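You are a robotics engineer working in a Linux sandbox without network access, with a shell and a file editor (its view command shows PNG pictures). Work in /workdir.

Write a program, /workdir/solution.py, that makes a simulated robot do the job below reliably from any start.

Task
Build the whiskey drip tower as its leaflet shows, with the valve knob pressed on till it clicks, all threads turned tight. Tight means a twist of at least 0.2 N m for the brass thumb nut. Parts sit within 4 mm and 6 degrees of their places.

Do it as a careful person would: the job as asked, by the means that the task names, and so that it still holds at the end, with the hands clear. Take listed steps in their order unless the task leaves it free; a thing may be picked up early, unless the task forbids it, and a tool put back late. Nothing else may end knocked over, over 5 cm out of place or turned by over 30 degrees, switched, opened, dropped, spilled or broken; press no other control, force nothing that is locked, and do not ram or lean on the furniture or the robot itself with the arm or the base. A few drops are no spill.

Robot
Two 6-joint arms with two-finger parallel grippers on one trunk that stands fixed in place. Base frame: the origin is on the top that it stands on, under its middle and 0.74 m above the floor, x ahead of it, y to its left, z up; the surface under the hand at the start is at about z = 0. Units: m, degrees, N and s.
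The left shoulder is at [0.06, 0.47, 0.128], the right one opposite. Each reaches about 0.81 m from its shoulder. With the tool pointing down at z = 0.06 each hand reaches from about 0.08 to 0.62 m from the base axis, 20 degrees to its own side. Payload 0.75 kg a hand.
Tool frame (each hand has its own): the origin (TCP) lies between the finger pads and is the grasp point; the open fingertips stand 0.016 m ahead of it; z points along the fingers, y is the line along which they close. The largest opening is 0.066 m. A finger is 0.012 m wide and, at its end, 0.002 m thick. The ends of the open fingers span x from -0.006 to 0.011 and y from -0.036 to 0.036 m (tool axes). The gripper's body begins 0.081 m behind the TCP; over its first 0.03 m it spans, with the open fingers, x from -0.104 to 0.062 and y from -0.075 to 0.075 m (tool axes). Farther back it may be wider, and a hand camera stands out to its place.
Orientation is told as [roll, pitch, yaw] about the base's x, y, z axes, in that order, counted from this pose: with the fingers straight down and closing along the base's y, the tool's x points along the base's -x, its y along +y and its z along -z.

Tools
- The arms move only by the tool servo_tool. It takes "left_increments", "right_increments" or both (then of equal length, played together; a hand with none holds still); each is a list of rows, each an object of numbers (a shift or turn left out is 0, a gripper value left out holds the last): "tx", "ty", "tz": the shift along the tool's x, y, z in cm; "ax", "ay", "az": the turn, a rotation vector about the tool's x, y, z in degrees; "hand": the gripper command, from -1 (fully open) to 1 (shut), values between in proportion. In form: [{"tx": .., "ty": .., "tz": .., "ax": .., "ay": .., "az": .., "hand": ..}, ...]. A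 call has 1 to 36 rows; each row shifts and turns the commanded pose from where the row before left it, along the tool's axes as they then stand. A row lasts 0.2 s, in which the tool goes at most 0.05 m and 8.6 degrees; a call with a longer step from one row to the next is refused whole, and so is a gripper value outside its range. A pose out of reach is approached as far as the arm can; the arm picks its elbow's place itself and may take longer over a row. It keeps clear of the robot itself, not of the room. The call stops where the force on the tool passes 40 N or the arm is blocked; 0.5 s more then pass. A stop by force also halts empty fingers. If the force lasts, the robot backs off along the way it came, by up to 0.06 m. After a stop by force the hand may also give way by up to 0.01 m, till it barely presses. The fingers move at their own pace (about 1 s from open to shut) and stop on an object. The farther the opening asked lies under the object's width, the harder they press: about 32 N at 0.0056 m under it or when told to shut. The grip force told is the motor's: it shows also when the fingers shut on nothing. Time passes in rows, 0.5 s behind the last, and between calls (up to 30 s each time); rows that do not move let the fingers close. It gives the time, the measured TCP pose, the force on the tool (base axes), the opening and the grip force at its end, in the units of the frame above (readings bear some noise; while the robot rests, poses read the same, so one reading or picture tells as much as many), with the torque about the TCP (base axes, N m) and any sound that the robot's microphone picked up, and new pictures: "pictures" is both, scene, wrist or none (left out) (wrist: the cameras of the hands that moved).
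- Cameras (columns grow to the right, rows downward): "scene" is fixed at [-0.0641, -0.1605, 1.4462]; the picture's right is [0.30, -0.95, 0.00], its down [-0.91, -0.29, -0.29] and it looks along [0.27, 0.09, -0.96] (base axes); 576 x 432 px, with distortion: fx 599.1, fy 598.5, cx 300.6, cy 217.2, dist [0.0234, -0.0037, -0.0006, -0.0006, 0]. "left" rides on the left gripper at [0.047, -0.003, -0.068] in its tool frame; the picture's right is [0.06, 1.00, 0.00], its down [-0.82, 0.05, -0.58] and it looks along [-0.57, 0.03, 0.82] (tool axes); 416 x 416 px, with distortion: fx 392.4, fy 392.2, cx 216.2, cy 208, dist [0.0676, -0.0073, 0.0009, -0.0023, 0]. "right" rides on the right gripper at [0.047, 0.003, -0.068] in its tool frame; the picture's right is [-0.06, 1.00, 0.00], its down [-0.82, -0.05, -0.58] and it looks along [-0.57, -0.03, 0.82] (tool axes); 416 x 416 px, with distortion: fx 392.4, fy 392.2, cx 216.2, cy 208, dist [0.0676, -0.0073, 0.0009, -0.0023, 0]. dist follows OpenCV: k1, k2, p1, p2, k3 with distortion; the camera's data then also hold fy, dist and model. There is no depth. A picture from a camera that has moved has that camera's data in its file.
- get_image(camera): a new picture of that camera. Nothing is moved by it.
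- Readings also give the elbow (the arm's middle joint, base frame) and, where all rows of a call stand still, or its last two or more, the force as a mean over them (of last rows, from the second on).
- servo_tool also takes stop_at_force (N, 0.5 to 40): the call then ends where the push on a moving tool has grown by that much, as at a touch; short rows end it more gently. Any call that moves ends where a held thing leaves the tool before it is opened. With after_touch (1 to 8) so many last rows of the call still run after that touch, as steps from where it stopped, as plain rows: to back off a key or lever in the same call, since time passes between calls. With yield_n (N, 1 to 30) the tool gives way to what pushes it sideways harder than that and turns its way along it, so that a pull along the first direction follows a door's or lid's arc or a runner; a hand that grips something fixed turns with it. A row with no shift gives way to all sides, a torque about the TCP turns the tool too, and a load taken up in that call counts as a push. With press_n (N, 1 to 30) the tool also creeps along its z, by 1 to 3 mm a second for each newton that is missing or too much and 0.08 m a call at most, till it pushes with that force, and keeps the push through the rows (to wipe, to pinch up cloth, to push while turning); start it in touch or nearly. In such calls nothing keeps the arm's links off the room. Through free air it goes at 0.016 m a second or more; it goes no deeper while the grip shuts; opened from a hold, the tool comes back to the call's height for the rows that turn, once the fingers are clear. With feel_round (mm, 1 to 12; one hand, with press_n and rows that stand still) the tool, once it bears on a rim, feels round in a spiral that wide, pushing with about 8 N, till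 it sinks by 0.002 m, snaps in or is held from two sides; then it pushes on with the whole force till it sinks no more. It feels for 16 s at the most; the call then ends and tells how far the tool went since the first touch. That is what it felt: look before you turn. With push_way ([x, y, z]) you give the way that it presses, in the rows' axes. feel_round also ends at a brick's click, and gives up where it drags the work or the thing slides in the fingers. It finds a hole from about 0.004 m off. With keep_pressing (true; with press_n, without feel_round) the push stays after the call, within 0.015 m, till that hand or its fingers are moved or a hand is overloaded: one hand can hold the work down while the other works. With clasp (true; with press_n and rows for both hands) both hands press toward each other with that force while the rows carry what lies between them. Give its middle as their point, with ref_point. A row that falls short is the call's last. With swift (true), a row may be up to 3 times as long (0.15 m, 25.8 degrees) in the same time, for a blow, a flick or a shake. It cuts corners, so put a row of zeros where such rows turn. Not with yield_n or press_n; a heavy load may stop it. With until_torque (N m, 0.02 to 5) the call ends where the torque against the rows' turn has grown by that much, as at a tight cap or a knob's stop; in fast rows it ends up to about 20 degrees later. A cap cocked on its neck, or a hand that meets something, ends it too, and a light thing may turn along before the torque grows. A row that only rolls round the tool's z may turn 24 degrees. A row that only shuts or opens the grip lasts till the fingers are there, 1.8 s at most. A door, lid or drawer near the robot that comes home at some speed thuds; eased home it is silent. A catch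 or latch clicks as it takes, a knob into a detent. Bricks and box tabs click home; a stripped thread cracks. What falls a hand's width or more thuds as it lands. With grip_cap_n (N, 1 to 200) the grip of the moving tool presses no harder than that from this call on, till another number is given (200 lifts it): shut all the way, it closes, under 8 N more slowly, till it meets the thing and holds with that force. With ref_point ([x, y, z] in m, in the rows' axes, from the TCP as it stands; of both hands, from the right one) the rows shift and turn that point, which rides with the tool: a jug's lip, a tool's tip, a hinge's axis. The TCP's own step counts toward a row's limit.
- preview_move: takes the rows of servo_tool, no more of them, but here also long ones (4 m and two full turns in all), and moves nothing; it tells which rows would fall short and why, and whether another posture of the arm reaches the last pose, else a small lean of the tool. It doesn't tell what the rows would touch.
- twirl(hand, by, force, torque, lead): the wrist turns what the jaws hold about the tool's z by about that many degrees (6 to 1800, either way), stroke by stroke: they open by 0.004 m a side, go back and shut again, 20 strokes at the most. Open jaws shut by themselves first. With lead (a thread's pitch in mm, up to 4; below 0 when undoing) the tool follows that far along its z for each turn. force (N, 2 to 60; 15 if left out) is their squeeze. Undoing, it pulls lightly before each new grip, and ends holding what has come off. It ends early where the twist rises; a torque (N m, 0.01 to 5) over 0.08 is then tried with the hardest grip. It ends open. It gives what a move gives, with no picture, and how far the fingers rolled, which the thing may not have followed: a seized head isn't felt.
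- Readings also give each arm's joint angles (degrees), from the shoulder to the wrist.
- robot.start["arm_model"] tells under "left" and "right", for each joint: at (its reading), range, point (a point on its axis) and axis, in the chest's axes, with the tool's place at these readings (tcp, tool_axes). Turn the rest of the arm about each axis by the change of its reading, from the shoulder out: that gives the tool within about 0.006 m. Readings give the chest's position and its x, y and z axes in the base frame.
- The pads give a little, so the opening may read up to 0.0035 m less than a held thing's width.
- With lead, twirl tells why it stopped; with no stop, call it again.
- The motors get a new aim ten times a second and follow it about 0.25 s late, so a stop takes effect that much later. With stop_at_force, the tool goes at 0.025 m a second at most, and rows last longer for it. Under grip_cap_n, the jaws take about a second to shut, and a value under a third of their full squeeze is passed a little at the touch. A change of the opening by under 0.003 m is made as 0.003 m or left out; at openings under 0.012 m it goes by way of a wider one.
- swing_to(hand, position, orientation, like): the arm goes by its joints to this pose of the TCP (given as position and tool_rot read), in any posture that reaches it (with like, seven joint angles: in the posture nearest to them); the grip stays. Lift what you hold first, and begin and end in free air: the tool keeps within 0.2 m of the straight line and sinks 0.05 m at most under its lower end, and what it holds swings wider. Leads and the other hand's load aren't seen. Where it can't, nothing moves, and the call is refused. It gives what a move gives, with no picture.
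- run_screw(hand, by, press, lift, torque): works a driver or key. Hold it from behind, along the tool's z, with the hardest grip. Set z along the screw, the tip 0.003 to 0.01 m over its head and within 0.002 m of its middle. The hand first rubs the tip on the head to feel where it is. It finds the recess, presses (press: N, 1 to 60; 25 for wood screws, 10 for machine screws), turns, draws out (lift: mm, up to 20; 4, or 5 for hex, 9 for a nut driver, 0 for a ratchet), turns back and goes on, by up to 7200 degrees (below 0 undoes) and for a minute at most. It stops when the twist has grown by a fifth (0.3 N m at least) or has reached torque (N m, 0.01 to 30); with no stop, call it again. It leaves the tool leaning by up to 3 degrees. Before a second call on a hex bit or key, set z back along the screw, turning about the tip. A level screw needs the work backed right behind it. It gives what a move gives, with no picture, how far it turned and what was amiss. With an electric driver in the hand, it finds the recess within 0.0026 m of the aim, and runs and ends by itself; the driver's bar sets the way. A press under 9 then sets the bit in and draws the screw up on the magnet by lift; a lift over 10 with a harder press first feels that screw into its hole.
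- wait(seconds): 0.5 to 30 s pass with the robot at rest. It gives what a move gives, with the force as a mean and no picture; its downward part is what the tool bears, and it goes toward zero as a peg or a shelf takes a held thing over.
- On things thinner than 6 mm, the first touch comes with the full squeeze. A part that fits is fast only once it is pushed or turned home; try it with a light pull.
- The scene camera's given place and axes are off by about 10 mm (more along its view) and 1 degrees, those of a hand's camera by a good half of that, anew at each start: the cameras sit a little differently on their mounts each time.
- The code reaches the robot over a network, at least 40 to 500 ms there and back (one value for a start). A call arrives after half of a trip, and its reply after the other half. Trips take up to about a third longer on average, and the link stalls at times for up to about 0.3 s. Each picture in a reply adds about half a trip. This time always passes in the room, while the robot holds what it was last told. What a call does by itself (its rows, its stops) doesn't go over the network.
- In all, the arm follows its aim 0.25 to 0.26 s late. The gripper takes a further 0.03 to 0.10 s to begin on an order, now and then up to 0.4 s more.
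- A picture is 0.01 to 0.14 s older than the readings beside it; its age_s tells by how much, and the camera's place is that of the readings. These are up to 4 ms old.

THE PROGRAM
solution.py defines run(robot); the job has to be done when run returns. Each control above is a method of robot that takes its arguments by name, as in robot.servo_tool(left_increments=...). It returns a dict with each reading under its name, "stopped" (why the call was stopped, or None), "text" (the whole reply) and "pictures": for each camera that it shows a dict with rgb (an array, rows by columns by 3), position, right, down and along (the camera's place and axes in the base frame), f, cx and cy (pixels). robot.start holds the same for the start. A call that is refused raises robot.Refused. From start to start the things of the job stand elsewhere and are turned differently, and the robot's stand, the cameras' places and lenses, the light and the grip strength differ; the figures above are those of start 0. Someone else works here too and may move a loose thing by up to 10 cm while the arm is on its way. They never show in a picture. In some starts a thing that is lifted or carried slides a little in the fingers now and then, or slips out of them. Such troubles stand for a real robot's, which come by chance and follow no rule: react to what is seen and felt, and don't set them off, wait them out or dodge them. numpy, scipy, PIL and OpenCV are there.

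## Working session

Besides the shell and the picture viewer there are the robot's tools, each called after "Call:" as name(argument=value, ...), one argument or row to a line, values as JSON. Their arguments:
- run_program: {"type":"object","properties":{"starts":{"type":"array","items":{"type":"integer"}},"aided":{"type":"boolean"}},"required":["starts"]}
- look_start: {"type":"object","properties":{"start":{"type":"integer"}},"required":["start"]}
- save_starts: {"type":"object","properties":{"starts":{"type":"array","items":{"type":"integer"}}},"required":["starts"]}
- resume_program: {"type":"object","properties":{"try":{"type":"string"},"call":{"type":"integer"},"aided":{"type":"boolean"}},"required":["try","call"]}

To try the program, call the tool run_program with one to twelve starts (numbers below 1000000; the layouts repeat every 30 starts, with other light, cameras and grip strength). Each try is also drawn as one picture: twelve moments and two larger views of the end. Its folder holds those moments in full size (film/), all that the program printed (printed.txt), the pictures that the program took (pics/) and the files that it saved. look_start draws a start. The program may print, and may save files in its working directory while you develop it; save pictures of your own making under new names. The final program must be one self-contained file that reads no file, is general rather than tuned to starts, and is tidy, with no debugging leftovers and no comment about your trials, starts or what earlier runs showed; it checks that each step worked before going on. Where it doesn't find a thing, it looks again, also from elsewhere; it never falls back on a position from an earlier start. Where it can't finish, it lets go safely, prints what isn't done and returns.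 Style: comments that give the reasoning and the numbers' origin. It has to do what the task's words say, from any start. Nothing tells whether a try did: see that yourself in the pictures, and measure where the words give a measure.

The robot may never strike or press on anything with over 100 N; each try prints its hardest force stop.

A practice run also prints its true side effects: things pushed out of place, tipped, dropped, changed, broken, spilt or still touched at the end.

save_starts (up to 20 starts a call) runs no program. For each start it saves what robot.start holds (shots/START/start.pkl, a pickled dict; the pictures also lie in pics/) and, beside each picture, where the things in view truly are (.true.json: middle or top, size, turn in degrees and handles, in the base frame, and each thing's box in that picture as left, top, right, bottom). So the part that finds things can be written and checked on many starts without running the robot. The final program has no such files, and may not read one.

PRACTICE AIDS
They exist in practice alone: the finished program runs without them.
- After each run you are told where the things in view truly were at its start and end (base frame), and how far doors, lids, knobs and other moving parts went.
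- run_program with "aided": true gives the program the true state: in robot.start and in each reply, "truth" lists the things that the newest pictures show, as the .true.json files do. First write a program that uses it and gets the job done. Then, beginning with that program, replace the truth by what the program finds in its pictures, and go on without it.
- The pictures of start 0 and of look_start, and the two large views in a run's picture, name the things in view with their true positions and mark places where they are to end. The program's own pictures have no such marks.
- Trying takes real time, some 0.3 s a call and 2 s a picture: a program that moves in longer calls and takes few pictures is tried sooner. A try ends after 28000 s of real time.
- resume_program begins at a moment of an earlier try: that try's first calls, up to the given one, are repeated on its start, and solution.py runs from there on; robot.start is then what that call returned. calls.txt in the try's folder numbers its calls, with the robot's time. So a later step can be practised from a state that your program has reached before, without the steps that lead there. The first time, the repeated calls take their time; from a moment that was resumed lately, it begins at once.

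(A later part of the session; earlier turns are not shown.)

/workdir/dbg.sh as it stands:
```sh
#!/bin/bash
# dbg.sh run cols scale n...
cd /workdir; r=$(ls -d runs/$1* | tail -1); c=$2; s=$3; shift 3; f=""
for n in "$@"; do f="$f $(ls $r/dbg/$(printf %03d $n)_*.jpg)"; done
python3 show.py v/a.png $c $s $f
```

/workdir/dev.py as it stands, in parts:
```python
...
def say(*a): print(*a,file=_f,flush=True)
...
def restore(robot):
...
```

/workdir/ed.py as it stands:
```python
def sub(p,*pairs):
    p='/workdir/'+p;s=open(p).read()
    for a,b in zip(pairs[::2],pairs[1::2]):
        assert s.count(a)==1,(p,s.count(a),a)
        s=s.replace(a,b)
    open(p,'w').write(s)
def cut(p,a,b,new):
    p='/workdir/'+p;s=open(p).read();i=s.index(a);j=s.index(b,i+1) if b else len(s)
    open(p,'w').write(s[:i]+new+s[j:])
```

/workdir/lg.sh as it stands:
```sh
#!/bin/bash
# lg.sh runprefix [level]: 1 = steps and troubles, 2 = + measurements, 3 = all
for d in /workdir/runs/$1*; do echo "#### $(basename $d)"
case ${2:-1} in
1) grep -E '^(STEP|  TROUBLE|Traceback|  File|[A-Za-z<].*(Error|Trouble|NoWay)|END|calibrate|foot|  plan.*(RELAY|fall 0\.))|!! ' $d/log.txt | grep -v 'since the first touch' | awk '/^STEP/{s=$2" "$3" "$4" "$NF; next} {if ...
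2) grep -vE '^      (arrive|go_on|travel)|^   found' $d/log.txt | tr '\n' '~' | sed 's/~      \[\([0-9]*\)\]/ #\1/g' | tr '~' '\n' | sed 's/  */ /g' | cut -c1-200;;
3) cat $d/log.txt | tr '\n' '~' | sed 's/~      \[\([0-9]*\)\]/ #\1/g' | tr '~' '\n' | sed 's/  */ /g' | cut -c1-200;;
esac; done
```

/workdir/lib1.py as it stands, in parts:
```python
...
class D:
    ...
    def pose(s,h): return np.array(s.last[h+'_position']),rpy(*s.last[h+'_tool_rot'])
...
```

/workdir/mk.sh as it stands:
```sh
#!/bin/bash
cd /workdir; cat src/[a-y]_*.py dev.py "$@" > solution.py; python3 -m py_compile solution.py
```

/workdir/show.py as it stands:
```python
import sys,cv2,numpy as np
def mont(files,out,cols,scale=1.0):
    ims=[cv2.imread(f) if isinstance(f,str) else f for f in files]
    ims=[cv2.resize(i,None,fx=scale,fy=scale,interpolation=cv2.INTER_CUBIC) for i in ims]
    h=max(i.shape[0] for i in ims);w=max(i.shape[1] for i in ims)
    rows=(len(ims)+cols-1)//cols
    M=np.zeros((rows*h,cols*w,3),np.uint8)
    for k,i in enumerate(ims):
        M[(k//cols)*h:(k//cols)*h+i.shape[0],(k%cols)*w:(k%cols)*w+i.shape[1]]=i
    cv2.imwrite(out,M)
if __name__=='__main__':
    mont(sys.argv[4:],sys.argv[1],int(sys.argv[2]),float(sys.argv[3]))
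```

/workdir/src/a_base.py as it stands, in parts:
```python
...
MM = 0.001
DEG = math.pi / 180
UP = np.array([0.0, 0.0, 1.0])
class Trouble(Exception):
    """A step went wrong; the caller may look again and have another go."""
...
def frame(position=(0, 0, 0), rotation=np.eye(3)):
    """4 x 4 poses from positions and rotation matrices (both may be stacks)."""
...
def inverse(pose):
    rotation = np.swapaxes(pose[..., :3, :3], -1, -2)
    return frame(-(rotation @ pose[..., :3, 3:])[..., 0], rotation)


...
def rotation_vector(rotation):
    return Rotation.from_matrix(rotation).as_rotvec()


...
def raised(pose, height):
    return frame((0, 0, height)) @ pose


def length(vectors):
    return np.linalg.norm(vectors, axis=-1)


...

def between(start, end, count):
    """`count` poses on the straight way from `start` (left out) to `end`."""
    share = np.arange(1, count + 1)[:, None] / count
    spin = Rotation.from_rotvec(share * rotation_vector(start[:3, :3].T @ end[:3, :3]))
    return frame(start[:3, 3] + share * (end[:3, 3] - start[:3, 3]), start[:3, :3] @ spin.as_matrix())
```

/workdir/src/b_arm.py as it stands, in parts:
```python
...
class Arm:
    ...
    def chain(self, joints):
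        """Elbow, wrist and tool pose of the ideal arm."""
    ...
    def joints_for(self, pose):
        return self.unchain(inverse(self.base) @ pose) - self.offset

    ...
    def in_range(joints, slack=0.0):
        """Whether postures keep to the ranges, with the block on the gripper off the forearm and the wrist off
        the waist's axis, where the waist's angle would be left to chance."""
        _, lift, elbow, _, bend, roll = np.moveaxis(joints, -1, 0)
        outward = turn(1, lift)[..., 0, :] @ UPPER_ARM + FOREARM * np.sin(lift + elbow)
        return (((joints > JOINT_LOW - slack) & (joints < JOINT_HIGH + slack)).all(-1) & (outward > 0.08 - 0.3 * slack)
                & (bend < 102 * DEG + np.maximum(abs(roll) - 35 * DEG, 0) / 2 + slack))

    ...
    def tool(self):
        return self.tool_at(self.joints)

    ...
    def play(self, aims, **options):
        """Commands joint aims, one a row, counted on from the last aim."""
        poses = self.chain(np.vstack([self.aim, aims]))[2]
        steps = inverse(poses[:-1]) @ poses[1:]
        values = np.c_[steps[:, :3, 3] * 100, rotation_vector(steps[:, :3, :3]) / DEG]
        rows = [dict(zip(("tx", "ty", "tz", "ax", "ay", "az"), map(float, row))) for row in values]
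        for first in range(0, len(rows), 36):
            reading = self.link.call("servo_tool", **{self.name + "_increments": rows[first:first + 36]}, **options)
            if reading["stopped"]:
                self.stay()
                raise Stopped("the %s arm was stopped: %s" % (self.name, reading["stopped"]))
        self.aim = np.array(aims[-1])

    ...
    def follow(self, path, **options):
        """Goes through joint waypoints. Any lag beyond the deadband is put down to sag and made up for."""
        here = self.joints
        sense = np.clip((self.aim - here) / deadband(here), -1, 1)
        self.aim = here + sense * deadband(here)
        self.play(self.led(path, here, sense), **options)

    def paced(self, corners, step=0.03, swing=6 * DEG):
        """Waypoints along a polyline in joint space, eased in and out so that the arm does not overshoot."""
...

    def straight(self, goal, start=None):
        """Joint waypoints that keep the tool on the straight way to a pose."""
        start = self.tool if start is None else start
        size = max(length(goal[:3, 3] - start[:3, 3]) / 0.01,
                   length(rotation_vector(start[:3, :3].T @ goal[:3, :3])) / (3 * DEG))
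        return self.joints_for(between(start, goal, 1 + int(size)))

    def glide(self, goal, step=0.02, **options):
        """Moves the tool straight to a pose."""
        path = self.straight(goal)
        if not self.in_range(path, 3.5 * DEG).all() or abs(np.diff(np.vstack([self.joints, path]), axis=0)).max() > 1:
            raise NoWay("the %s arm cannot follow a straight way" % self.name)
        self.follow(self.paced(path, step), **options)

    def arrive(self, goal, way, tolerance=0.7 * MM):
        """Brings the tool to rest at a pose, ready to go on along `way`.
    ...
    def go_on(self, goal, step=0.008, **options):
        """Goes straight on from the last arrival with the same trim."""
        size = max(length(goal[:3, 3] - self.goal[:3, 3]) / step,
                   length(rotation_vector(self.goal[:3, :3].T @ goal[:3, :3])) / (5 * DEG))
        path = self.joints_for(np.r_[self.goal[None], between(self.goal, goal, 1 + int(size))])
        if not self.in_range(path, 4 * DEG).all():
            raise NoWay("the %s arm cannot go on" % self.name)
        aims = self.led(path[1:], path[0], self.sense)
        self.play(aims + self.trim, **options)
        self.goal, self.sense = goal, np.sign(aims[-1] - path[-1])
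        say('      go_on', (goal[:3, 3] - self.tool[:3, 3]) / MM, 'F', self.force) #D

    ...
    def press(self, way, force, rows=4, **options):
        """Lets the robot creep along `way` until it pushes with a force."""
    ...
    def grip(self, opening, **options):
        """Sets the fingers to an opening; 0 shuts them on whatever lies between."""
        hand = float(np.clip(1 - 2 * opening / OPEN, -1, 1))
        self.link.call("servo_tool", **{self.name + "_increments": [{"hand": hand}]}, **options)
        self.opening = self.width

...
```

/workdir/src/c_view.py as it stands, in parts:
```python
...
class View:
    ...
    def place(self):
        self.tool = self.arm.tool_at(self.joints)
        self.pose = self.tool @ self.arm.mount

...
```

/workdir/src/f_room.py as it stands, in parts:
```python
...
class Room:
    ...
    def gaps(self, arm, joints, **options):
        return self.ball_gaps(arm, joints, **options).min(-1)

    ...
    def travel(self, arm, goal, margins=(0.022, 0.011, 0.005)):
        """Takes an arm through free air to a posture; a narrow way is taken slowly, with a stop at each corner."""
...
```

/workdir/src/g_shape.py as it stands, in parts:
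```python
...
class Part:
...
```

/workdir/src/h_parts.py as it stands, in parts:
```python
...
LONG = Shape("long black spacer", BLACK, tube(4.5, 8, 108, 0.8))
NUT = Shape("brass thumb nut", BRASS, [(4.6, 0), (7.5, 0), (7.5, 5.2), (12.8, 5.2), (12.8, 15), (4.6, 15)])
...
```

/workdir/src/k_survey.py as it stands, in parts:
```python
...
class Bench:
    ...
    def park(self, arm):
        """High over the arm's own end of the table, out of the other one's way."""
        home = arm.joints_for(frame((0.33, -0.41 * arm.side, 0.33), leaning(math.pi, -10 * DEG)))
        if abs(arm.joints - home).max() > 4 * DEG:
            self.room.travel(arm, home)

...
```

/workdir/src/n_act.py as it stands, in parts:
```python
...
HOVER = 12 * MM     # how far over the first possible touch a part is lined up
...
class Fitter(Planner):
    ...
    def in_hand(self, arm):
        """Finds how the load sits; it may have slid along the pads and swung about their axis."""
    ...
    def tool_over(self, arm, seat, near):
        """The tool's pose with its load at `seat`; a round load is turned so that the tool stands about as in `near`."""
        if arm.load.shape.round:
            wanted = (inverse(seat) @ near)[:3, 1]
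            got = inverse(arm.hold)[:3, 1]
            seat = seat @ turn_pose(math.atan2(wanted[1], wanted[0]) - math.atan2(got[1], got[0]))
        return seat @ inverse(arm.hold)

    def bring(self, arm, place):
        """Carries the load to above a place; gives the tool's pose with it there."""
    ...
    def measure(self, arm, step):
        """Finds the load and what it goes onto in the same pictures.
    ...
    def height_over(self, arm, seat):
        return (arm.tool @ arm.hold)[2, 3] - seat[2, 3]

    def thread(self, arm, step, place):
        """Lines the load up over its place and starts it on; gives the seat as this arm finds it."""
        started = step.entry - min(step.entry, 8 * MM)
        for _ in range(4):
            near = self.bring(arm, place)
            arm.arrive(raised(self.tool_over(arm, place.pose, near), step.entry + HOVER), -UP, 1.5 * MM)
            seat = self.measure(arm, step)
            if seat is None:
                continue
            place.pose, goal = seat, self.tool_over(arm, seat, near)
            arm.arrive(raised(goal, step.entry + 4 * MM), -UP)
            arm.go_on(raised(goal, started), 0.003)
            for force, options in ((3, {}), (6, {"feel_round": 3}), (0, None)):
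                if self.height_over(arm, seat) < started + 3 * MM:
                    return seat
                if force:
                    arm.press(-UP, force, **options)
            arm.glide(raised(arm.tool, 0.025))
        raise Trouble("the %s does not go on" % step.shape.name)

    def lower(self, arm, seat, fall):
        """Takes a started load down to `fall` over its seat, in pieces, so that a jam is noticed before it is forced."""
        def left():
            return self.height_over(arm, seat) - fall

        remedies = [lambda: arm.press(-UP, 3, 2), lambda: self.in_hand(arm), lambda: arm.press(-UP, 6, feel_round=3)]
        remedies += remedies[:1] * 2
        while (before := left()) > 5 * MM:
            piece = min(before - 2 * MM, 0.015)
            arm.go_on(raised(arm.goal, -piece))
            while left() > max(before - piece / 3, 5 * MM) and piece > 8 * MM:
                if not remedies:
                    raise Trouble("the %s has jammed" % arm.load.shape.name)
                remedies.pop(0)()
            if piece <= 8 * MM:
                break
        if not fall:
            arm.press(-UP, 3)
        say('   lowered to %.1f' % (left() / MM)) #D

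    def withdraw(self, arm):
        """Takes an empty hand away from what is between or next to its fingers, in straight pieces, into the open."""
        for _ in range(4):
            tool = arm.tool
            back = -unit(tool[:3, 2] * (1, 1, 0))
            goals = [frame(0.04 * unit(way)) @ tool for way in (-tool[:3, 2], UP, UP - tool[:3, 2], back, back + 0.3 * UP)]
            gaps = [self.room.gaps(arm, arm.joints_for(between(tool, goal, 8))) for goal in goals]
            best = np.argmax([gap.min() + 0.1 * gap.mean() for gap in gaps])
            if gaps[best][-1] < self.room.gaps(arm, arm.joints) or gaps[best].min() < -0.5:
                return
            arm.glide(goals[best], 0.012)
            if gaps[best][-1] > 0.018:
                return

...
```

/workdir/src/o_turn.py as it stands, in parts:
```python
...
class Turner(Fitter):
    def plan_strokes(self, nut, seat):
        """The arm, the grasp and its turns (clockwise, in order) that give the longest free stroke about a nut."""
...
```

Call:
resume_program(
  try="021_start6",
  call=574,
)

```text
start 6: the program ran to its end; ended at 1724 s after 185 calls; force stops 0; side effects: none; picture: runs/027_start6/film.png
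truly, at the start (base frame, m): tower foot middle [0.411, 0.016, 0.125], turned -77.0 degrees; catch flask middle [0.2, 0.033, 0.034], turned 88.0 degrees; short copper spacer middle [0.269, 0.194, 0.052], turned -90.0 degrees; long black spacer middle [0.319, 0.219, 0.062], turned -90.0 degrees; short copper spacer middle [0.269, 0.244, 0.052], turned -90.0 degrees; long black spacer middle [0.319, 0.269, 0.062], turned -90.0 degrees; short copper spacer middle [0.269, 0.294, 0.052], turned -90.0 degrees; long black spacer middle [0.319, 0.319, 0.062], turned -90.0 degrees; walnut tower deck middle [0.451, 0.386, 0.024], turned -90.0 degrees; walnut tower deck middle [0.451, 0.234, 0.024], turned -90.0 degrees; clear spice jar middle [0.297, -0.439, 0.035], turned -88.0 degrees; stem filter middle [0.553, -0.272, 0.045], turned -108.0 degrees; spice basket middle [0.259, -0.065, 0.028], turned 50.0 degrees; drip spreader middle [0.286, -0.309, 0.016], turned -42.0 degrees; amber whiskey tank middle [0.502, -0.335, 0.037], turned -155.0 degrees; valve rod middle [0.49, -0.27, 0.057], turned -90.0 degrees
truly, at the end (base frame, m): tower foot middle [0.418, 0.025, 0.125], turned -77.0 degrees; long black spacer middle [0.467, 0.037, 0.168], turned 175.0 degrees; short copper spacer middle [0.362, 0.068, 0.062], turned -108.0 degrees; long black spacer middle [0.362, 0.068, 0.168], turned 134.0 degrees; short copper spacer middle [0.386, -0.039, 0.062], turned -148.0 degrees; long black spacer middle [0.387, -0.039, 0.168], turned 171.0 degrees; walnut tower deck middle [0.42, 0.026, 0.11], turned -77.0 degrees; walnut tower deck middle [0.42, 0.025, 0.226], turned -76.0 degrees; clear spice jar middle [0.413, 0.026, 0.127], turned 73.0 degrees; stem filter middle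 [0.413, 0.025, 0.157], turned -143.0 degrees; spice basket middle [0.413, 0.025, 0.15], turned 124.0 degrees; drip spreader middle [0.413, 0.025, 0.186], turned 25.0 degrees; amber whiskey tank middle [0.502, -0.335, 0.037], turned -155.0 degrees; valve rod middle [0.49, -0.27, 0.057], turned -90.0 degrees; tank lid middle [0.508, -0.478, 0.01], turned 52.0 degrees; brass thumb nut middle [0.19, 0.475, 0.008], turned 48.0 degrees
brass thumb nut: the left arm was stopped: stopped in row 4 (left hand): the held thing left the tool; the commanded pose is now the measured one
brass thumb nut: the left arm was stopped: stopped in row 4 (left hand): the held thing left the tool; the commanded pose is now the measured one
brass thumb nut: the brass thumb nut is not on its seat
```

```bash
cd /workdir; ./lg.sh 027 2 | grep -v '== keep' | sed -n '/STEP - brass/,$p' | cut -c1-220 | head -120
```

```text
STEP - brass thumb nut t=1511
 plan left lean 44 w 25.6 cost 0.3 fall 0 from [251.46 344.12 8.04] 
 refit [-1.67 0.33 -0.62] z 7.4 tilt 1.4 score 0.80 0.80 #12
 refit [-0.12 1.14 -0.6 ] z 6.8 tilt 2.0 score 0.77 0.68 #13
 gripped 24.2 33.4 [ 2.16 -0.16 0.42]
 !! t=1539 stopped in row 4 (left hand): the held thing left the tool; the commanded pose is now the measured one stopped in row 4 (left hand): the held thing left the tool; the commanded pose is now 
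 TROUBLE the left arm was stopped: stopped in row 4 (left hand): the held thing left the tool; the commanded pose is now the measured one
 plan left lean -44 w 25.6 cost 0.3 fall 0 from [250.37 346.04 9.08] 
 refit [ 1.29 1.21 -0.51] z 8.6 tilt 0.7 score 0.82 0.82 #14
 refit [-0.26 -1.12 -1.68] z 6.9 tilt 0.4 score 0.81 0.72 #15
 gripped 24.8 32.8 [ 0.39 -0.26 0.45]
 !! t=1593 stopped in row 4 (left hand): the held thing left the tool; the commanded pose is now the measured one stopped in row 4 (left hand): the held thing left the tool; the commanded pose is now 
 TROUBLE the left arm was stopped: stopped in row 4 (left hand): the held thing left the tool; the commanded pose is now the measured one
 plan left lean -44 w 25.6 cost 0.4 fall 0 from [250.98 345.94 8.15] 
 refit [ 0.55 1.1 -0.05] z 8.1 tilt 0.9 score 0.80 0.80 #16
 refit [ 0.16 -0.89 -1.2 ] z 6.9 tilt 0.5 score 0.81 0.70 #17
 gripped 24.3 33.0 [ 1.64 -0.45 0.14]
 in hand [-0.43 0.13 -0.39] [ 0.13 0.01 -0.13] score 0.73 0.73 #18
 measure: load-entry [-0.86 -0.54 11.01] tilt [-0. 0.36] seat moved [-0.56 0.51 0.31] scores 0.74 0.65 [-69, 20, 100] #19
 press [ 0.67 0.31 -2.22] F [ 6.8 -4.9 3.5]
 !! t=1702 the left tool went since the first touch: [0.005, 0.0085, -0.0001]
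 press [ 5.42 8.97 -9.47] F [ 5.6 -3.2 0.9]
 press [ 0.45 0.18 -0.43] F [ 9.1 -2.9 9.9]
 lowered to -0.2
 inspect [ 0.2 1.28 -1.94] tilt 0.8 score 0.29 #20
 inspect [ 1.39 2.91 -2.54] tilt 1.8 score 0.45 #21
 TROUBLE the brass thumb nut is not on its seat
Traceback (most recent call last):
 File "solution.py", line 2106, in run
 try: run1(robot)
 



^^^^^^^
 File "solution.py", line 2114, in run1
 b.carry_out(Step(NUT, FOOT, ROD_PLACES[0], 237, 250))
 










^^^^^^^^^^^^^^^^^^^^^^^^^^^^^^^^^^^^^^^^^^
 File "solution.py", line 2060, in carry_out
 raise Trouble("the %s could not be fitted" % step.shape.name)
<run_path>.Trouble: the brass thumb nut could not be fitted
```

```bash
cd /workdir && ./lg.sh 027 3 | grep -v '== keep' | sed -n '/STEP - walnut/,$p' | grep -A14 'measure' | cut -c1-170 | head -40;  ./dbg.sh 027 1 0.8 19 21
```

```text
 measure: load-entry [-0.21 -0.35 12.68] tilt [-0.44 -0.09] seat moved [-0.75 0.31 0.14] scores 0.79 0.72 [-76, 80, 0] yaw 0.41 #10
 arrive [2.33 1.74 0.09]
 arrive [-0.37 0.72 0.38]
 arrive [ 0.49 -0.08 -0.06]
 go_on [ 0.19 0.45 -0.97] F [ 7.2 -6. 1.5]
 go_on [-0.06 0.67 -3.41] F [ 7.1 -5.1 2.2]
 go_on [ 0.09 0.51 -9.42] F [ 6.6 -4.5 4.8]
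 press [0. 0. 0.] F [ 6.2 -4.3 4.2]
 lowered to 7.8
 inspect [-0.71 -0.24 -0.14] tilt 0.2 score 0.77 #11
STEP - brass thumb nut t=1511
 plan left lean 44 w 25.6 cost 0.3 fall 0 from [251.46 344.12 8.04] 
 refit [-1.67 0.33 -0.62] z 7.4 tilt 1.4 score 0.80 0.80 #12
 refit [-0.12 1.14 -0.6 ] z 6.8 tilt 2.0 score 0.77 0.68 #13
 arrive [-0.23 -0.5 -0.1 ]
--
 !! t=1539 stopped in row 4 (left hand): the held thing left the tool; the commanded pose is now the measured one stopped in row 4 (left hand): the held thing left the to
 TROUBLE the left arm was stopped: stopped in row 4 (left hand): the held thing left the tool; the commanded pose is now the measured one
 found brass thumb nut [250.13 345.77 9.09] tilt 3 score 0.76
 plan left lean -44 w 25.6 cost 0.3 fall 0 from [250.37 346.04 9.08] 
 refit [ 1.29 1.21 -0.51] z 8.6 tilt 0.7 score 0.82 0.82 #14
 refit [-0.26 -1.12 -1.68] z 6.9 tilt 0.4 score 0.81 0.72 #15
 arrive [-0.51 0.15 -0.53]
 go_on [-0.18 -0.34 -0.36] F [0.6 1.4 3. ]
 gripped 24.8 32.8 [ 0.39 -0.26 0.45]
 !! t=1593 stopped in row 4 (left hand): the held thing left the tool; the commanded pose is now the measured one stopped in row 4 (left hand): the held thing left the to
 TROUBLE the left arm was stopped: stopped in row 4 (left hand): the held thing left the tool; the commanded pose is now the measured one
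 found brass thumb nut [250.74 345.6 8.17] tilt 3 score 0.76
 plan left lean -44 w 25.6 cost 0.4 fall 0 from [250.98 345.94 8.15] 
 refit [ 0.55 1.1 -0.05] z 8.1 tilt 0.9 score 0.80 0.80 #16
 refit [ 0.16 -0.89 -1.2 ] z 6.9 tilt 0.5 score 0.81 0.70 #17
 arrive [0.56 0.04 0.16]
 go_on [-0.24 -0.68 -0.37] F [0.7 2.4 6.2]
 gripped 24.3 33.0 [ 1.64 -0.45 0.14]
 in hand [-0.43 0.13 -0.39] [ 0.13 0.01 -0.13] score 0.73 0.73 #18
 arrive [-2.21 3.81 4.3 ]
 arrive [-0.6 1.48 0.97]
 arrive [1.1 0.35 0.27]
 measure: load-entry [-0.86 -0.54 11.01] tilt [-0. 0.36] seat moved [-0.56 0.51 0.31] scores 0.74 0.65 [-69, 20, 100] #19
 arrive [-0.28 3.04 -1.01]
```

View /workdir/v/a.png

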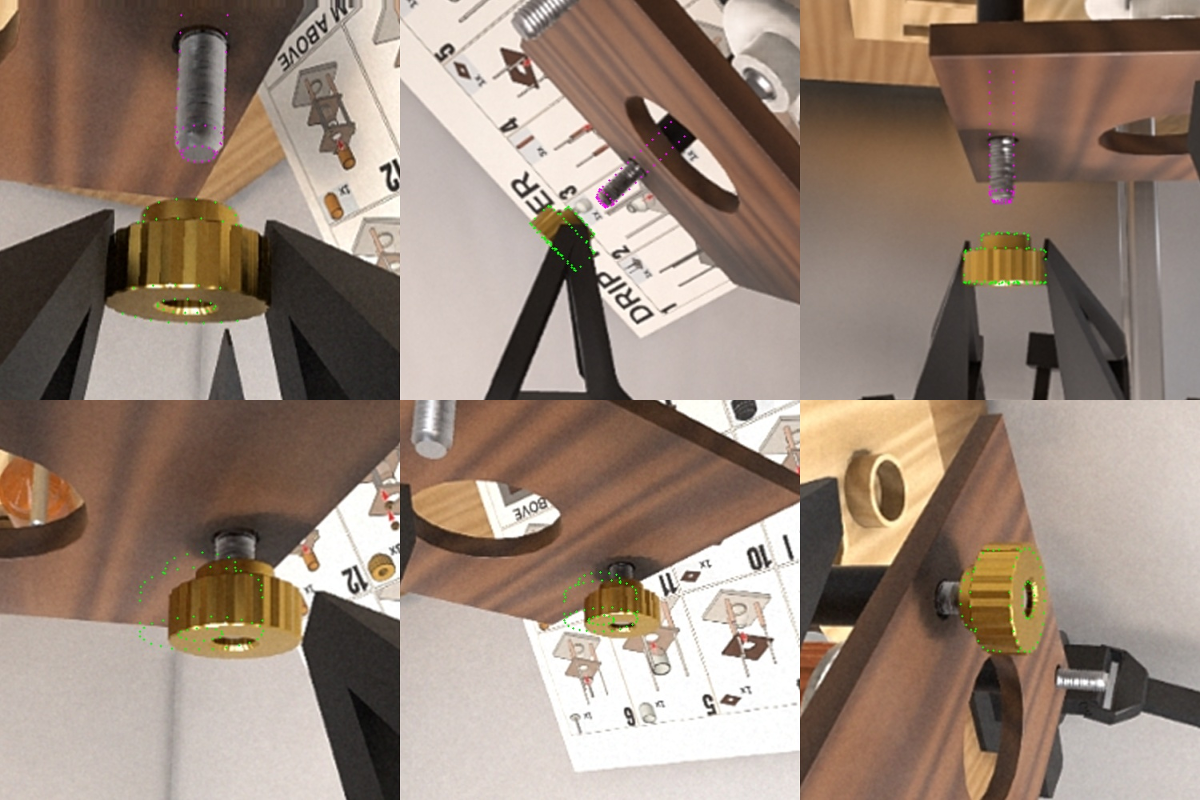

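```bash
cd /workdir && ./lg.sh 027 3 | grep -v '== keep' | sed -n '/#19/,$p' | cut -c1-170 | head -14; for r in 021_start6 021_start7 021_start17 021_start22; do grep -B3 -A2 'since the first' runs/$r/log.txt | sed 's/  */ /g' | cut -c1-120; done | head -50
```

```text
 measure: load-entry [-0.86 -0.54 11.01] tilt [-0. 0.36] seat moved [-0.56 0.51 0.31] scores 0.74 0.65 [-69, 20, 100] #19
 arrive [-0.28 3.04 -1.01]
 arrive [ 0.26 -0.06 -0.39]
 go_on [ 0.72 0.16 -6.55] F [ 8.1 -5.8 4.8]
 press [ 0.67 0.31 -2.22] F [ 6.8 -4.9 3.5]
 !! t=1702 the left tool went since the first touch: [0.005, 0.0085, -0.0001]
 press [ 5.42 8.97 -9.47] F [ 5.6 -3.2 0.9]
 press [ 0.45 0.18 -0.43] F [ 9.1 -2.9 9.9]
 lowered to -0.2
 inspect [ 0.2 1.28 -1.94] tilt 0.8 score 0.29 #20
 inspect [ 1.39 2.91 -2.54] tilt 1.8 score 0.45 #21
 TROUBLE the brass thumb nut is not on its seat
Traceback (most recent call last):
 File "solution.py", line 2106, in run
 press [ 0.32 -1.57 -0.53] F [-0.5 -2.8 10.7]
--
 arrive [-0.36 0.53 -4.48]
 go_on [ -0.63 0.28 -15.85] F [-13.4 4.2 27.1]
 press [ 0.12 -0.04 0.74] F [-12.3 -4.2 10.5]
 !! t=1509 the right tool went since the first touch: [-0.0039, -0.0091, -0.0014]
 press [-3.68 -9.21 -1.4 ] F [-8.7 0.3 8.7]
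 in hand [-7.05 0.18 -1.44] [0.06 3.89 0.06] score 0.26
--
 arrive [ 0.26 -0.97 -3.58]
 go_on [ 1.59 -0.48 -13.24] F [-8.7 5. 14.4]
 press [-0.51 -0.3 -0.09] F [-11.7 -4.1 5.5]
 !! t=1558 the right tool went since the first touch: [-0.0082, 0.0009, -0.0029]
 press [-8.09 1.06 -2.68] F [-4.1 8.6 11.7]
 in hand [ 0.25 0.2 -0.46] [-0.13 -3.75 -0.09] score 0.25
```

```bash
cd /workdir && python3 - <<'E'
from ed import *
cut('src/n_act.py','    def thread','    def withdraw','''    def thread(self, arm, step, place):
        """Lines the load up over its place and starts it on; gives the seat as this arm finds it."""
        for tries in range(4):
            near = self.bring(arm, place)
            arm.arrive(raised(self.tool_over(arm, place.pose, near), step.entry + HOVER), -UP, 1.5 * MM)
            seat = self.measure(arm, step)
            if seat is None:
                continue
            place.pose, goal = seat, self.tool_over(arm, seat, near)
            arm.arrive(raised(goal, step.entry + 4 * MM), -UP)
            arm.go_on(raised(goal, max(step.entry - 9 * MM, 0)), 0.003)
            # Feeling round can drag the tower along, so it is kept for when plain pushing has failed twice.
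            pushes = [{"force": 4}, {"force": 8}] + [{"force": 6, "feel_round": 3}] * (tries > 0)
            while (missed := self.height_over(arm, seat) > step.entry - 3 * MM) and pushes:
                arm.press(-UP, rows=3, **pushes.pop(0))
            if not missed:
                return seat
            arm.glide(raised(arm.tool, 0.025))
        raise Trouble("the %s does not go on" % step.shape.name)

    def lower(self, arm, seat, fall):
        """Takes a started load down to `fall` over its seat, in pieces, so that a jam is noticed before it is forced."""
        def left():
            return self.height_over(arm, seat) - fall

        forces = [4, 4, 7, 7, 10]
        while forces and (before := left()) > (5 * MM if fall else 9 * MM):
            arm.go_on(raised(arm.goal, -min(before - 2 * MM, 0.015)))
            if left() > max(before - 4 * MM, 5 * MM):
                arm.press(-UP, forces.pop(0), 2)
                if left() > before - 4 * MM:
                    self.in_hand(arm)
        for force in () if fall else (4, 8):
            arm.press(-UP, force)
            if left() < 2.5 * MM:
                break
        say('   lowered to %.1f' % (left() / MM)) #D

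''')
sub('dev.py',"TRIES=3","TRIES=5")
E
./mk.sh e12.py
```

```text
(no output)
```

Call:
resume_program(
  try="021_start6",
  call=574,
)

```text
start 6: the program ran to its end; ended at 1604 s after 130 calls; force stops 0; side effects: none; picture: runs/028_start6/film.png
truly, at the start (base frame, m): tower foot middle [0.411, 0.016, 0.125], turned -77.0 degrees; catch flask middle [0.2, 0.033, 0.034], turned 88.0 degrees; short copper spacer middle [0.269, 0.194, 0.052], turned -90.0 degrees; long black spacer middle [0.319, 0.219, 0.062], turned -90.0 degrees; short copper spacer middle [0.269, 0.244, 0.052], turned -90.0 degrees; long black spacer middle [0.319, 0.269, 0.062], turned -90.0 degrees; short copper spacer middle [0.269, 0.294, 0.052], turned -90.0 degrees; long black spacer middle [0.319, 0.319, 0.062], turned -90.0 degrees; walnut tower deck middle [0.451, 0.386, 0.024], turned -90.0 degrees; walnut tower deck middle [0.451, 0.234, 0.024], turned -90.0 degrees; clear spice jar middle [0.297, -0.439, 0.035], turned -88.0 degrees; stem filter middle [0.553, -0.272, 0.045], turned -108.0 degrees; spice basket middle [0.259, -0.065, 0.028], turned 50.0 degrees; drip spreader middle [0.286, -0.309, 0.016], turned -42.0 degrees; amber whiskey tank middle [0.502, -0.335, 0.037], turned -155.0 degrees; valve rod middle [0.49, -0.27, 0.057], turned -90.0 degrees
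truly, at the end (base frame, m): tower foot middle [0.412, 0.016, 0.125], turned -77.0 degrees; short copper spacer middle [0.356, 0.06, 0.062], turned -108.0 degrees; long black spacer middle [0.356, 0.06, 0.168], turned 133.0 degrees; short copper spacer middle [0.38, -0.048, 0.062], turned -148.0 degrees; long black spacer middle [0.38, -0.047, 0.168], turned 171.0 degrees; walnut tower deck middle [0.414, 0.017, 0.11], turned -77.0 degrees; walnut tower deck middle [0.413, 0.017, 0.226], turned -77.0 degrees; clear spice jar middle [0.407, 0.017, 0.127], turned 72.0 degrees; spice basket middle [0.406, 0.016, 0.15], turned 124.0 degrees; drip spreader middle [0.407, 0.016, 0.186], turned 24.0 degrees; amber whiskey tank middle [0.502, -0.335, 0.037], turned -155.0 degrees; valve rod middle [0.49, -0.27, 0.057], turned -90.0 degrees; tank lid middle [0.508, -0.478, 0.01], turned 52.0 degrees; brass thumb nut middle [0.46, 0.027, 0.245], turned 58.0 degrees; valve knob middle [0.667, -0.252, 0.009], turned -69.0 degrees; tower leaflet middle [0.65, 0.022, 0.133], turned -91.0 degrees
```

```bash
cd /workdir; ./lg.sh 028 2 | grep -v '== keep' | sed -n '/STEP - brass/,$p' | cut -c1-220 | head -120
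```

```text
STEP - brass thumb nut t=1506
 plan left lean 44 w 25.6 cost 0.3 fall 0 from [251.46 344.12 8.04] 
 refit [-1.63 0.26 -0.35] z 7.7 tilt 0.9 score 0.80 0.79 #12
 refit [-0.24 1.09 -0.63] z 7.1 tilt 1.5 score 0.78 0.68 #13
 gripped 24.3 33.1 [ 0.1 0.04 -0.16]
 in hand [ 0.47 0.25 -0.98] [-0.15 -2.89 -0.1 ] score 0.59 0.68 #14
 measure: load-entry [ 0.29 -1.5 10.79] tilt [-0.35 0.98] seat moved [-0.02 0.6 0.46] scores 0.78 0.61 [-84, 20, 100] #15
 press [ 0.2 0.12 -7.24] F [ 7.5 -5. 5.6]
 lowered to 0.4
 inspect [-0.11 0.48 0.48] tilt 1.0 score 0.69 #16
left -44 13
far nut [-0.1 0.33 6.82] deck [-1.09 0.27 -0.5 ] 0.67 0.69 #17
Traceback (most recent call last):
 File "solution.py", line 370, in call
 self.reading = getattr(self.robot, control)(**arguments)
 



























^^^^^^^^^^^^^
 











^^
Refused: row 1 steps farther than a row can; nothing moved

During handling of the above exception, another exception occurred:

Traceback (most recent call last):
 File "solution.py", line 2104, in run
 try: run1(robot)
 



^^^^^^^
 File "solution.py", line 2123, in run1
 arm.arrive(tools()[0]@frame((0,0,-.02)),tools()[0][:3,2]);arm.go_on(tools()[0])
 









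^^^^^^^^^^^^^^^^^^^^^^^^^^^^^^^^^^^^^^^^^^^^^^^
 File "solution.py", line 316, in arrive
 self.play(ramp + trim)
 








^^^^^^^^^^^^^
 File "solution.py", line 245, in play
 reading = self.link.call("servo_tool", **{self.name + "_increments": rows[first:first + 36]}, **options)
 File "solution.py", line 372, in call
 raise Trouble("%s was refused: %s" % (control, refusal))
<run_path>.Trouble: servo_tool was refused: row 1 steps farther than a row can; nothing moved
```

```bash
cd /workdir && python3 - <<'E'
from ed import *
sub('src/b_arm.py','''        poses = self.chain(np.vstack([self.aim, aims]))[2]
        steps = inverse(poses[:-1]) @ poses[1:]
        values = np.c_[steps[:, :3, 3] * 100, rotation_vector(steps[:, :3, :3]) / DEG]
        rows = [dict(zip(("tx", "ty", "tz", "ax", "ay", "az"), map(float, row))) for row in values]
''','''        poses, rows = self.chain(np.vstack([self.aim, aims]))[2], []
        for start, end in zip(poses, poses[1:]):
            # A row may go 0.05 m and turn 8.6 degrees.
            for step in steps_between(start, end, 0.048, 8.4 * DEG):
                values = np.r_[step[:3, 3] * 100, rotation_vector(step[:3, :3]) / DEG]
                rows.append(dict(zip(("tx", "ty", "tz", "ax", "ay", "az"), map(float, values))))
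''',
'''        size = max(length(goal[:3, 3] - start[:3, 3]) / 0.01,
                   length(rotation_vector(start[:3, :3].T @ goal[:3, :3])) / (3 * DEG))
        return self.joints_for(between(start, goal, 1 + int(size)))
''','''        return self.joints_for(between(start, goal, 0.01, 3 * DEG)[1:])
''',
'''        size = max(length(goal[:3, 3] - self.goal[:3, 3]) / step,
                   length(rotation_vector(self.goal[:3, :3].T @ goal[:3, :3])) / (5 * DEG))
        path = self.joints_for(np.r_[self.goal[None], between(self.goal, goal, 1 + int(size))])
''','''        path = self.joints_for(between(self.goal, goal, step, 5 * DEG))
''',
'''            for step in steps_between(start, end, 0.048, 8.4 * DEG):
''','''            pieces = between(start, end, 0.048, 8.4 * DEG)
            for step in inverse(pieces[:-1]) @ pieces[1:]:
''',
'''    def straight(self, goal, start=None):
        """Joint waypoints that keep the tool on the straight way to a pose."""
        start = self.tool if start is None else start
        return self.joints_for(between(start, goal,''','''    def straight(self, goal):
        """Joint waypoints that keep the tool on the straight way to a pose."""
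        return self.joints_for(between(self.tool, goal,''')
cut('src/a_base.py','def between',None,'''def between(start, end, step, swing):
    """Poses on the straight way from `start` to `end` (both included), at most `step` and `swing` apart."""
    shift, spin = end[:3, 3] - start[:3, 3], rotation_vector(start[:3, :3].T @ end[:3, :3])
    share = np.linspace(0, 1, 2 + int(max(length(shift) / step, length(spin) / swing)))[:, None]
    return frame(start[:3, 3] + share * shift, start[:3, :3] @ Rotation.from_rotvec(share * spin).as_matrix())
''')
sub('src/n_act.py',"between(tool, goal, 8)","between(tool, goal, 5 * MM, DEG)[1:]")
E
grep -n 'between(' src/*.py; ./mk.sh e12.py
```

```text
src/a_base.py:117:def between(start, end, step, swing):
src/b_arm.py:122:            pieces = between(start, end, 0.048, 8.4 * DEG)
src/b_arm.py:171:        return self.joints_for(between(self.tool, goal, 0.01, 3 * DEG)[1:])
src/b_arm.py:205:        path = self.joints_for(between(self.goal, goal, step, 5 * DEG))
src/n_act.py:252:            gaps = [self.room.gaps(arm, arm.joints_for(between(tool, goal, 5 * MM, DEG)[1:])) for goal in goals]
```

Call:
resume_program(
  try="021_start6",
  call=574,
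)

```text
start 6: the program ran to its end; ended at 3023 s after 807 calls; force stops 0; side effects: none; picture: runs/029_start6/film.png
truly, at the start (base frame, m): tower foot middle [0.411, 0.016, 0.125], turned -77.0 degrees; catch flask middle [0.2, 0.033, 0.034], turned 88.0 degrees; short copper spacer middle [0.269, 0.194, 0.052], turned -90.0 degrees; long black spacer middle [0.319, 0.219, 0.062], turned -90.0 degrees; short copper spacer middle [0.269, 0.244, 0.052], turned -90.0 degrees; long black spacer middle [0.319, 0.269, 0.062], turned -90.0 degrees; short copper spacer middle [0.269, 0.294, 0.052], turned -90.0 degrees; long black spacer middle [0.319, 0.319, 0.062], turned -90.0 degrees; walnut tower deck middle [0.451, 0.386, 0.024], turned -90.0 degrees; walnut tower deck middle [0.451, 0.234, 0.024], turned -90.0 degrees; clear spice jar middle [0.297, -0.439, 0.035], turned -88.0 degrees; stem filter middle [0.553, -0.272, 0.045], turned -108.0 degrees; spice basket middle [0.259, -0.065, 0.028], turned 50.0 degrees; drip spreader middle [0.286, -0.309, 0.016], turned -42.0 degrees; amber whiskey tank middle [0.502, -0.335, 0.037], turned -155.0 degrees; valve rod middle [0.49, -0.27, 0.057], turned -90.0 degrees
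truly, at the end (base frame, m): tower foot middle [0.415, 0.019, 0.125], turned -77.0 degrees; short copper spacer middle [0.359, 0.063, 0.062], turned -108.0 degrees; short copper spacer middle [0.382, -0.045, 0.062], turned -149.0 degrees; long black spacer middle [0.383, -0.045, 0.168], turned 169.0 degrees; walnut tower deck middle [0.417, 0.02, 0.11], turned -78.0 degrees; walnut tower deck middle [0.417, 0.019, 0.226], turned -77.0 degrees; amber whiskey tank middle [0.409, 0.018, 0.249], turned 96.0 degrees; valve rod middle [0.49, -0.27, 0.057], turned -90.0 degrees; tank lid middle [0.508, -0.478, 0.01], turned 52.0 degrees; brass thumb nut middle [0.463, 0.03, 0.24], turned -129.0 degrees; valve knob middle [0.667, -0.252, 0.009], turned -69.0 degrees; tower glass board middle [0.39, -0.27, 0.016], turned -90.0 degrees; tower leaflet middle [0.65, 0.022, 0.133], turned -91.0 degrees; tower frame board middle [0.384, 0.31, 0.017], turned -90.0 degrees
amber whiskey tank: the amber whiskey tank is not on its seat
amber whiskey tank: the amber whiskey tank is nowhere to be seen
amber whiskey tank: the amber whiskey tank is not on its seat
amber whiskey tank: the amber whiskey tank is nowhere to be seen
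amber whiskey tank: the amber whiskey tank is not on its seat
```

```bash
cd /workdir; ./lg.sh 029 2 | grep -v '== keep' | sed -n '/STEP - brass/,$p' | cut -c1-220 | head -120
```

```text
STEP - brass thumb nut t=1512
 plan left lean 44 w 25.6 cost 0.3 fall 0 from [251.46 344.12 8.04] 
 refit [-1.48 0.21 -0.37] z 7.7 tilt 1.2 score 0.80 0.79 #12
 refit [-0.26 1.14 -0.6 ] z 7.1 tilt 1.9 score 0.79 0.69 #13
 gripped 24.2 33.2 [1.78 0.62 0.17]
 in hand [-0.19 0.34 -0.32] [ 0.12 -0.02 0.11] score 0.62 0.62 #14
 measure: load-entry [ 0.35 -0.59 10.83] tilt [-0.16 1.4 ] seat moved [-0.08 0.15 0.12] scores 0.78 0.64 [-80, 20, 100] #15
 press [ 0.53 0.06 -5.05] F [ 7. -4.6 5.9]
 lowered to -0.4
 inspect [-0.2 0.22 0.17] tilt 1.7 score 0.72 #16
left -44 13
far nut [-0.21 0.07 6.58] deck [-1.2 -0.25 -0.66] 0.69 0.63 #17
s0 nut [-0.9 0.18 7.11] deck [-1.48 -0.38 -0.52] 0.75 0.63 #18
0 e0 [ 0.13 0.32 -0.87] w 24.8 24.4 m0 [-0.08 0.01 -0.06] m1 [ 0.02 -0.18 0.11] F [-9.5 7.3 4.7] turned -90 e1 [-0.36 -1.37 -1.43] t 1617.3
s1 nut [-0.73 0.21 7.02] deck [-0.19 -1.01 -0.42] 0.77 0.57 #19
1 e0 [-0.25 -3.76 -8.7 ] w 24.3 24.1 m0 [-0.13 -0.05 -0.04] m1 [ 0.1 -0.27 0.11] F [-9.6 7.8 -0.8] turned -91 e1 [-0.31 -2.26 -8.57] t 1629.7
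s2 nut [-0.68 0.21 6.73] deck [ 0.66 -0.65 -0.28] 0.75 0.59 #20
2 e0 [ 0.18 -3.89 -8.32] w 24.1 24.1 m0 [0.15 0.08 0.07] m1 [ 0.06 -0.24 0.07] F [-7.4 5.2 0.8] turned -91 e1 [-0.62 -4.28 -8.42] t 1642.6
s3 nut [-0.65 0.72 6.28] deck [ 0.76 -0.46 -0.65] 0.75 0.62 #21
3 e0 [-0.61 -4.28 -7.9 ] w 24.4 24.1 m0 [0. 0.1 0.07] m1 [-0.01 -0.41 0.11] F [-10.6 9.7 1.3] turned -91 e1 [-0.15 -3.01 -8.12] t 1654.9
s4 nut [-0.74 0.72 5.94] deck [ 0.51 -0.29 -0.51] 0.76 0.58 #22
4 e0 [ 3. -2.45 -8.25] w 24.1 24.1 m0 [0. 0.06 0.1 ] m1 [ 0.01 -0.4 0.17] F [-8.9 7.9 3.2] turned -91 e1 [-0.21 -3.92 -7.61] t 1667.5
s5 nut [-0.52 0.54 5.81] deck [ 0.66 -0.2 -0.03] 0.76 0.62 #23
5 e0 [ 1.84 -2.49 -7.73] w 24.1 24.2 m0 [-0.21 -0.22 -0.02] m1 [ 0.01 -0.36 0.15] F [-8.9 7.2 6.4] turned -91 e1 [ 0.11 -3.14 -7.84] t 1679.7
s6 nut [-0.54 0.51 5.33] deck [ 1.17 -0.37 -0.44] 0.79 0.63 #24
6 e0 [ 0.55 -4.09 -7.27] w 24.2 24.1 m0 [0. 0.02 0.12] m1 [ 0.03 -0.33 0.17] F [-7.8 8.1 9.9] turned -91 e1 [ 0.49 -2.91 -7.31] t 1692.8
s7 nut [-0.41 0.36 4.95] deck [ 1.34 -0.25 -0.35] 0.78 0.53 #25
7 e0 [ 3.7 -3.77 -7.23] w 24.1 24.1 m0 [0.05 0. 0.09] m1 [ 0.04 -0.26 0.16] F [-1.1 1.3 10.5] turned -90 e1 [ 1.35 -2.2 -6.98] t 1705.2
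s8 nut [0.59 3.23 4.91] deck [2.15 1.95 0.11] 0.73 0.54 #26
8 e0 [-0.73 -1.99 -6.82] w 24.3 24.2 m0 [-0.2 -0.07 -0.02] m1 [-0.11 -0.36 0.2 ] F [-7.2 8. 10.8] turned -90 e1 [ 1.64 1.46 -6.73] t 1717.5
s9 nut [0.48 3.32 4.58] deck [ 2.54 2.18 -0. ] 0.76 0.57 #27
9 e0 [ 1.98 -2.04 -6.78] w 24.3 24.3 m0 [-0.04 0.03 0.1 ] m1 [ 0.08 -0.35 0.13] F [-9.1 10.6 10.4] turned -91 e1 [ 1.62 -0.01 -6.57] t 1730.4
s10 nut [0.13 3.31 4.27] deck [2.06 2.24 0.27] 0.78 0.55 #28
10 e0 [ 1.77 -2.11 -6.32] w 24.3 24.3 m0 [-0.21 -0.15 -0.04] m1 [-0.02 -0.31 0.15] F [-10.4 13.8 10.9] turned -91 e1 [ 1.85 0.54 -6.29] t 1742.6
s11 nut [0.61 3.26 4.06] deck [2.54 2.09 0.11] 0.73 0.55 #29
11 e0 [ 2.81 -2.37 -6.17] w 24.3 24.3 m0 [-0.22 -0.2 -0.02] m1 [ 0.03 -0.26 0.17] F [-10.4 15. 12.1] turned -91 e1 [ 2.22 -0.1 -6.15] t 1755.6
s12 nut [1.04 3.43 3.63] deck [2.42 2.38 0.01] 0.72 0.54 #30
12 e0 [ 2.37 -2.54 -5.79] w 24.9 24.8 m0 [-0.13 -0.1 -0.05] m1 [ 0.04 -0.42 0.17] F [-5.8 11.8 14.6] turned -91 e1 [ 2.16 -0.33 -5.66] t 1770.2
s13 nut [0.74 3.11 3.39] deck [ 1.91 1.8 -0.25] 0.68 0.55 #31
13 e0 [ 3.1 -2.53 -5.77] w 24.9 24.8 m0 [-0.11 -0.05 0.03] m1 [-0.05 -0.35 0.21] F [-6.1 11.2 12.1] turned -91 e1 [ 2.32 -0.72 -5.46] t 1784.4
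s14 nut [0.82 2.94 3.1 ] deck [2.65 1.72 0.04] 0.72 0.58 #32
14 e0 [ 0.7 -2.82 -5.3 ] w 24.3 24.2 m0 [-0.17 -0.17 0.02] m1 [ 0.16 -0.31 0.16] F [-9.8 16.2 13.8] turned -91 e1 [ 2.7 2.74 -4.9 ] t 1799.1
s15 nut [0.74 3.05 2.9 ] deck [2.34 2.03 0.14] 0.70 0.54 #33
15 e0 [ 1.67 -2.74 -5.12] w 24.3 24.3 m0 [-0.23 -0.19 0.02] m1 [ 0.11 -0.46 0.19] F [-10.5 16.6 15.3] turned -91 e1 [ 2.87 0.85 -4.51] t 1814.3
end nut [1.3 2.77 2.72] deck [ 2.98 1.9 -0.06] 0.70 0.62 #34
STEP - amber whiskey tank t=1836
 plan right lean 57 w 58.0 cost 0.4 fall 0 from [ 486.58 -297.69 37.4 ] 
 refit [ 0.77 0.28 -0.19] z 37.2 tilt 90.1 score 0.67 0.67 #35
 refit [-0.18 -0.22 -0.1 ] z 37.1 tilt 90.0 score 0.65 0.63 #36
 gripped 56.4 32.6 [-0.58 -0.32 -1.22]
 in hand [ 0.27 -0.13 -0.42] [0.04 0.24 0.08] score 0.57 0.57 #37
 measure: load-entry [-2.66 -1.39 11.77] tilt [ 0.15 -0.2 ] seat moved [ 2.88 2.3 -0.19] scores 0.62 0.61 [86, -20, -100] #38
 tower [ 6.99 4.29 -0. ] yaw 0.06 score 0.56 #39
 measure: load-entry [-2.85 -1.57 11.81] tilt [ 0.02 -0.2 ] seat moved [-3.88 -1.81 -0.23] scores 0.64 0.59 [86, -20, -100] #40
 press [-0.49 -0.18 -4.87] F [4.7 4.8 4.1]
 lowered to 0.2
 inspect [-3.93 -0.51 0.07] tilt 3.0 score 0.52 #41
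 inspect [-4.89 -1.13 -0.3 ] tilt 0.1 score 0.67 #42
 TROUBLE the amber whiskey tank is not on its seat
 tower [-5. -5.98 0. ] yaw 0.74 score 0.44 #43
 inspect [-0.4 4.78 -0.14] tilt 0.1 score 0.69 #44
 TROUBLE the amber whiskey tank is nowhere to be seen
 !! t=2306 heard: thud
 plan right lean -64 w 58.0 cost 0.5 fall 0 from [ 365.79 -113.59 22.8 ] 
 refit [ 0.19 -0.89 -0.08] z 22.7 tilt 71.3 score 0.58 0.58 #45
 refit [ 0.93 0.72 -1.32] z 21.4 tilt 70.4 score 0.65 0.87 #46
 gripped 56.8 32.3 [0.44 0.23 0.41]
 in hand [ 0.41 0.09 -0.2 ] [ 0.15 0.56 -0.27] score 0.66 0.66 #47
 measure: load-entry [-1.03 -4.19 12.36] tilt [0.33 0.27] seat moved [ 0.64 3.65 -0.31] scores 0.70 0.91 [18, -20, -101] #48
 tower [0.17 9.78 0. ] yaw -0.34 score 0.48 #49
 measure: load-entry [-1.04 -5.4 12.31] tilt [0.29 0.18] seat moved [ 0.45 -4.77 -0.24] scores 0.68 0.90 [18, -20, -100] #50
 press [ 0.08 -0.08 0. ] F [-0.8 0.3 5.1]
 in hand [ 0.01 -0. -0.16] [-0.04 0.41 0.11] score 0.65 0.65 #51
 press [-0.52 -0.84 -6.97] F [ 0.2 -1.3 0.5]
 press [ 0.08 0.39 -1.08] F [0.8 0.8 6.8]
 lowered to 0.8
 inspect [ 0.73 -4.19 -0.32] tilt 0.2 score 0.73 #52
 inspect [ 0.17 -5.13 -0.2 ] tilt 0.0 score 0.70 #53
 TROUBLE the amber whiskey tank is not on its seat
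 tower [ 1.37 -9.19 -0. ] yaw -0.37 score 0.53 #54
 inspect [-1.56 3.79 -0.18] tilt 0.2 score 0.68 #55
 !! t=2545 heard: thud
 TROUBLE the amber whiskey tank is nowhere to be seen
 plan left lean -50 w 58.0 cost 0.1 fall 0 from [324.68 104.15 28.45] 
 refit [ 0.36 0.08 -0.57] z 27.9 tilt 90.3 score 0.66 0.66 #56
 refit [ 0.04 -0.37 -0.51] z 27.4 tilt 89.8 score 0.64 0.65 #57
 gripped 57.1 33.4 [-0.39 0.69 -0.44]
 in hand [ 0.38 0.23 -0.35] [-0.35 0.12 0.42] score 0.64 0.64 #58
 measure: load-entry [ 0.3 -2.43 10. ] tilt [ 0.2 -0.05] seat moved [0.05 2.76 1.95] scores 0.61 0.40 [-69, 19, 100] #59
 press [-0.59 0.06 -6.06] F [ 4.3 -3.4 4.2]
 lowered to -0.7
 inspect [-1.52 3.76 -0.37] tilt 0.5 score 0.75 #60
 inspect [-1.57 3.75 -0.4 ] tilt 0.4 score 0.70 #61
 TROUBLE the amber whiskey tank is not on its seat
Traceback (most recent call last):
 File "solution.py", line 2102, in run
 try: run1(robot)
 



^^^^^^^
 File "solution.py", line 2133, in run1
 for k in (16,17,18,19): b.carry_out(STEPS[k])
 










^^^^^^^^^^
 File "solution.py", line 2056, in carry_out
 raise Trouble("the %s could not be fitted" % step.shape.name)
<run_path>.Trouble: the amber whiskey tank could not be fitted
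```

```bash
cd /workdir && cat > e13.py <<'E'
def run1(robot):
    b,x=restore(robot)
    for a in b.arms:
        if b.room.gaps(a,a.joints)<.015: b.withdraw(a)
        b.park(a)
    sp=[p for p in b.room.parts if p.shape is LONG and p.fitted][0]
    seat=b.foot.pose@frame(np.array([0,55,237])*MM)
    arm,grasp,spins=b.plan_strokes(Part(NUT,seat),seat);say(arm.name,grasp.lean,len(spins))
    arm.grip(.034)
    def series(tag,z,grips,**opt):
        T=raised(seat,z)@spins@grasp.tool;Q=arm.joints_for(T)
        if not arm.in_range(Q).all(): T=T[arm.in_range(Q)];Q=arm.joints_for(T)
        b.room.travel(arm,Q[0]);arm.arrive(T[0],T[0][:3,2]);say(tag,Q[[0,len(Q)//2,-1]]/DEG)
        def e(i): return '%s F%s'%((arm.tool[:3,3]-T[i,:3,3])/MM,arm.force.round())
        for k in range(3):
            o=[]
            if grips: arm.grip(0);o+=['shut %.0f'%(arm.width/MM),e(0)]
            try: arm.follow(arm.paced(Q[1:]),**opt)
            except Stopped as s: o+=['STOP']
            o+=['forth',e(-1)]
            if grips: arm.grip(.034);o+=['open',e(-1)]
            arm.follow(arm.paced(Q[::-1]));o+=['back',e(0)];say('   ',*o)
    series('plain',.012,False)
    series('torque',.012,False,until_torque=.5)
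    series('hold',-.036,True)
    series('hold+torque',-.036,True,until_torque=.5)
E
./mk.sh e13.py
```

```text
(no output)
```

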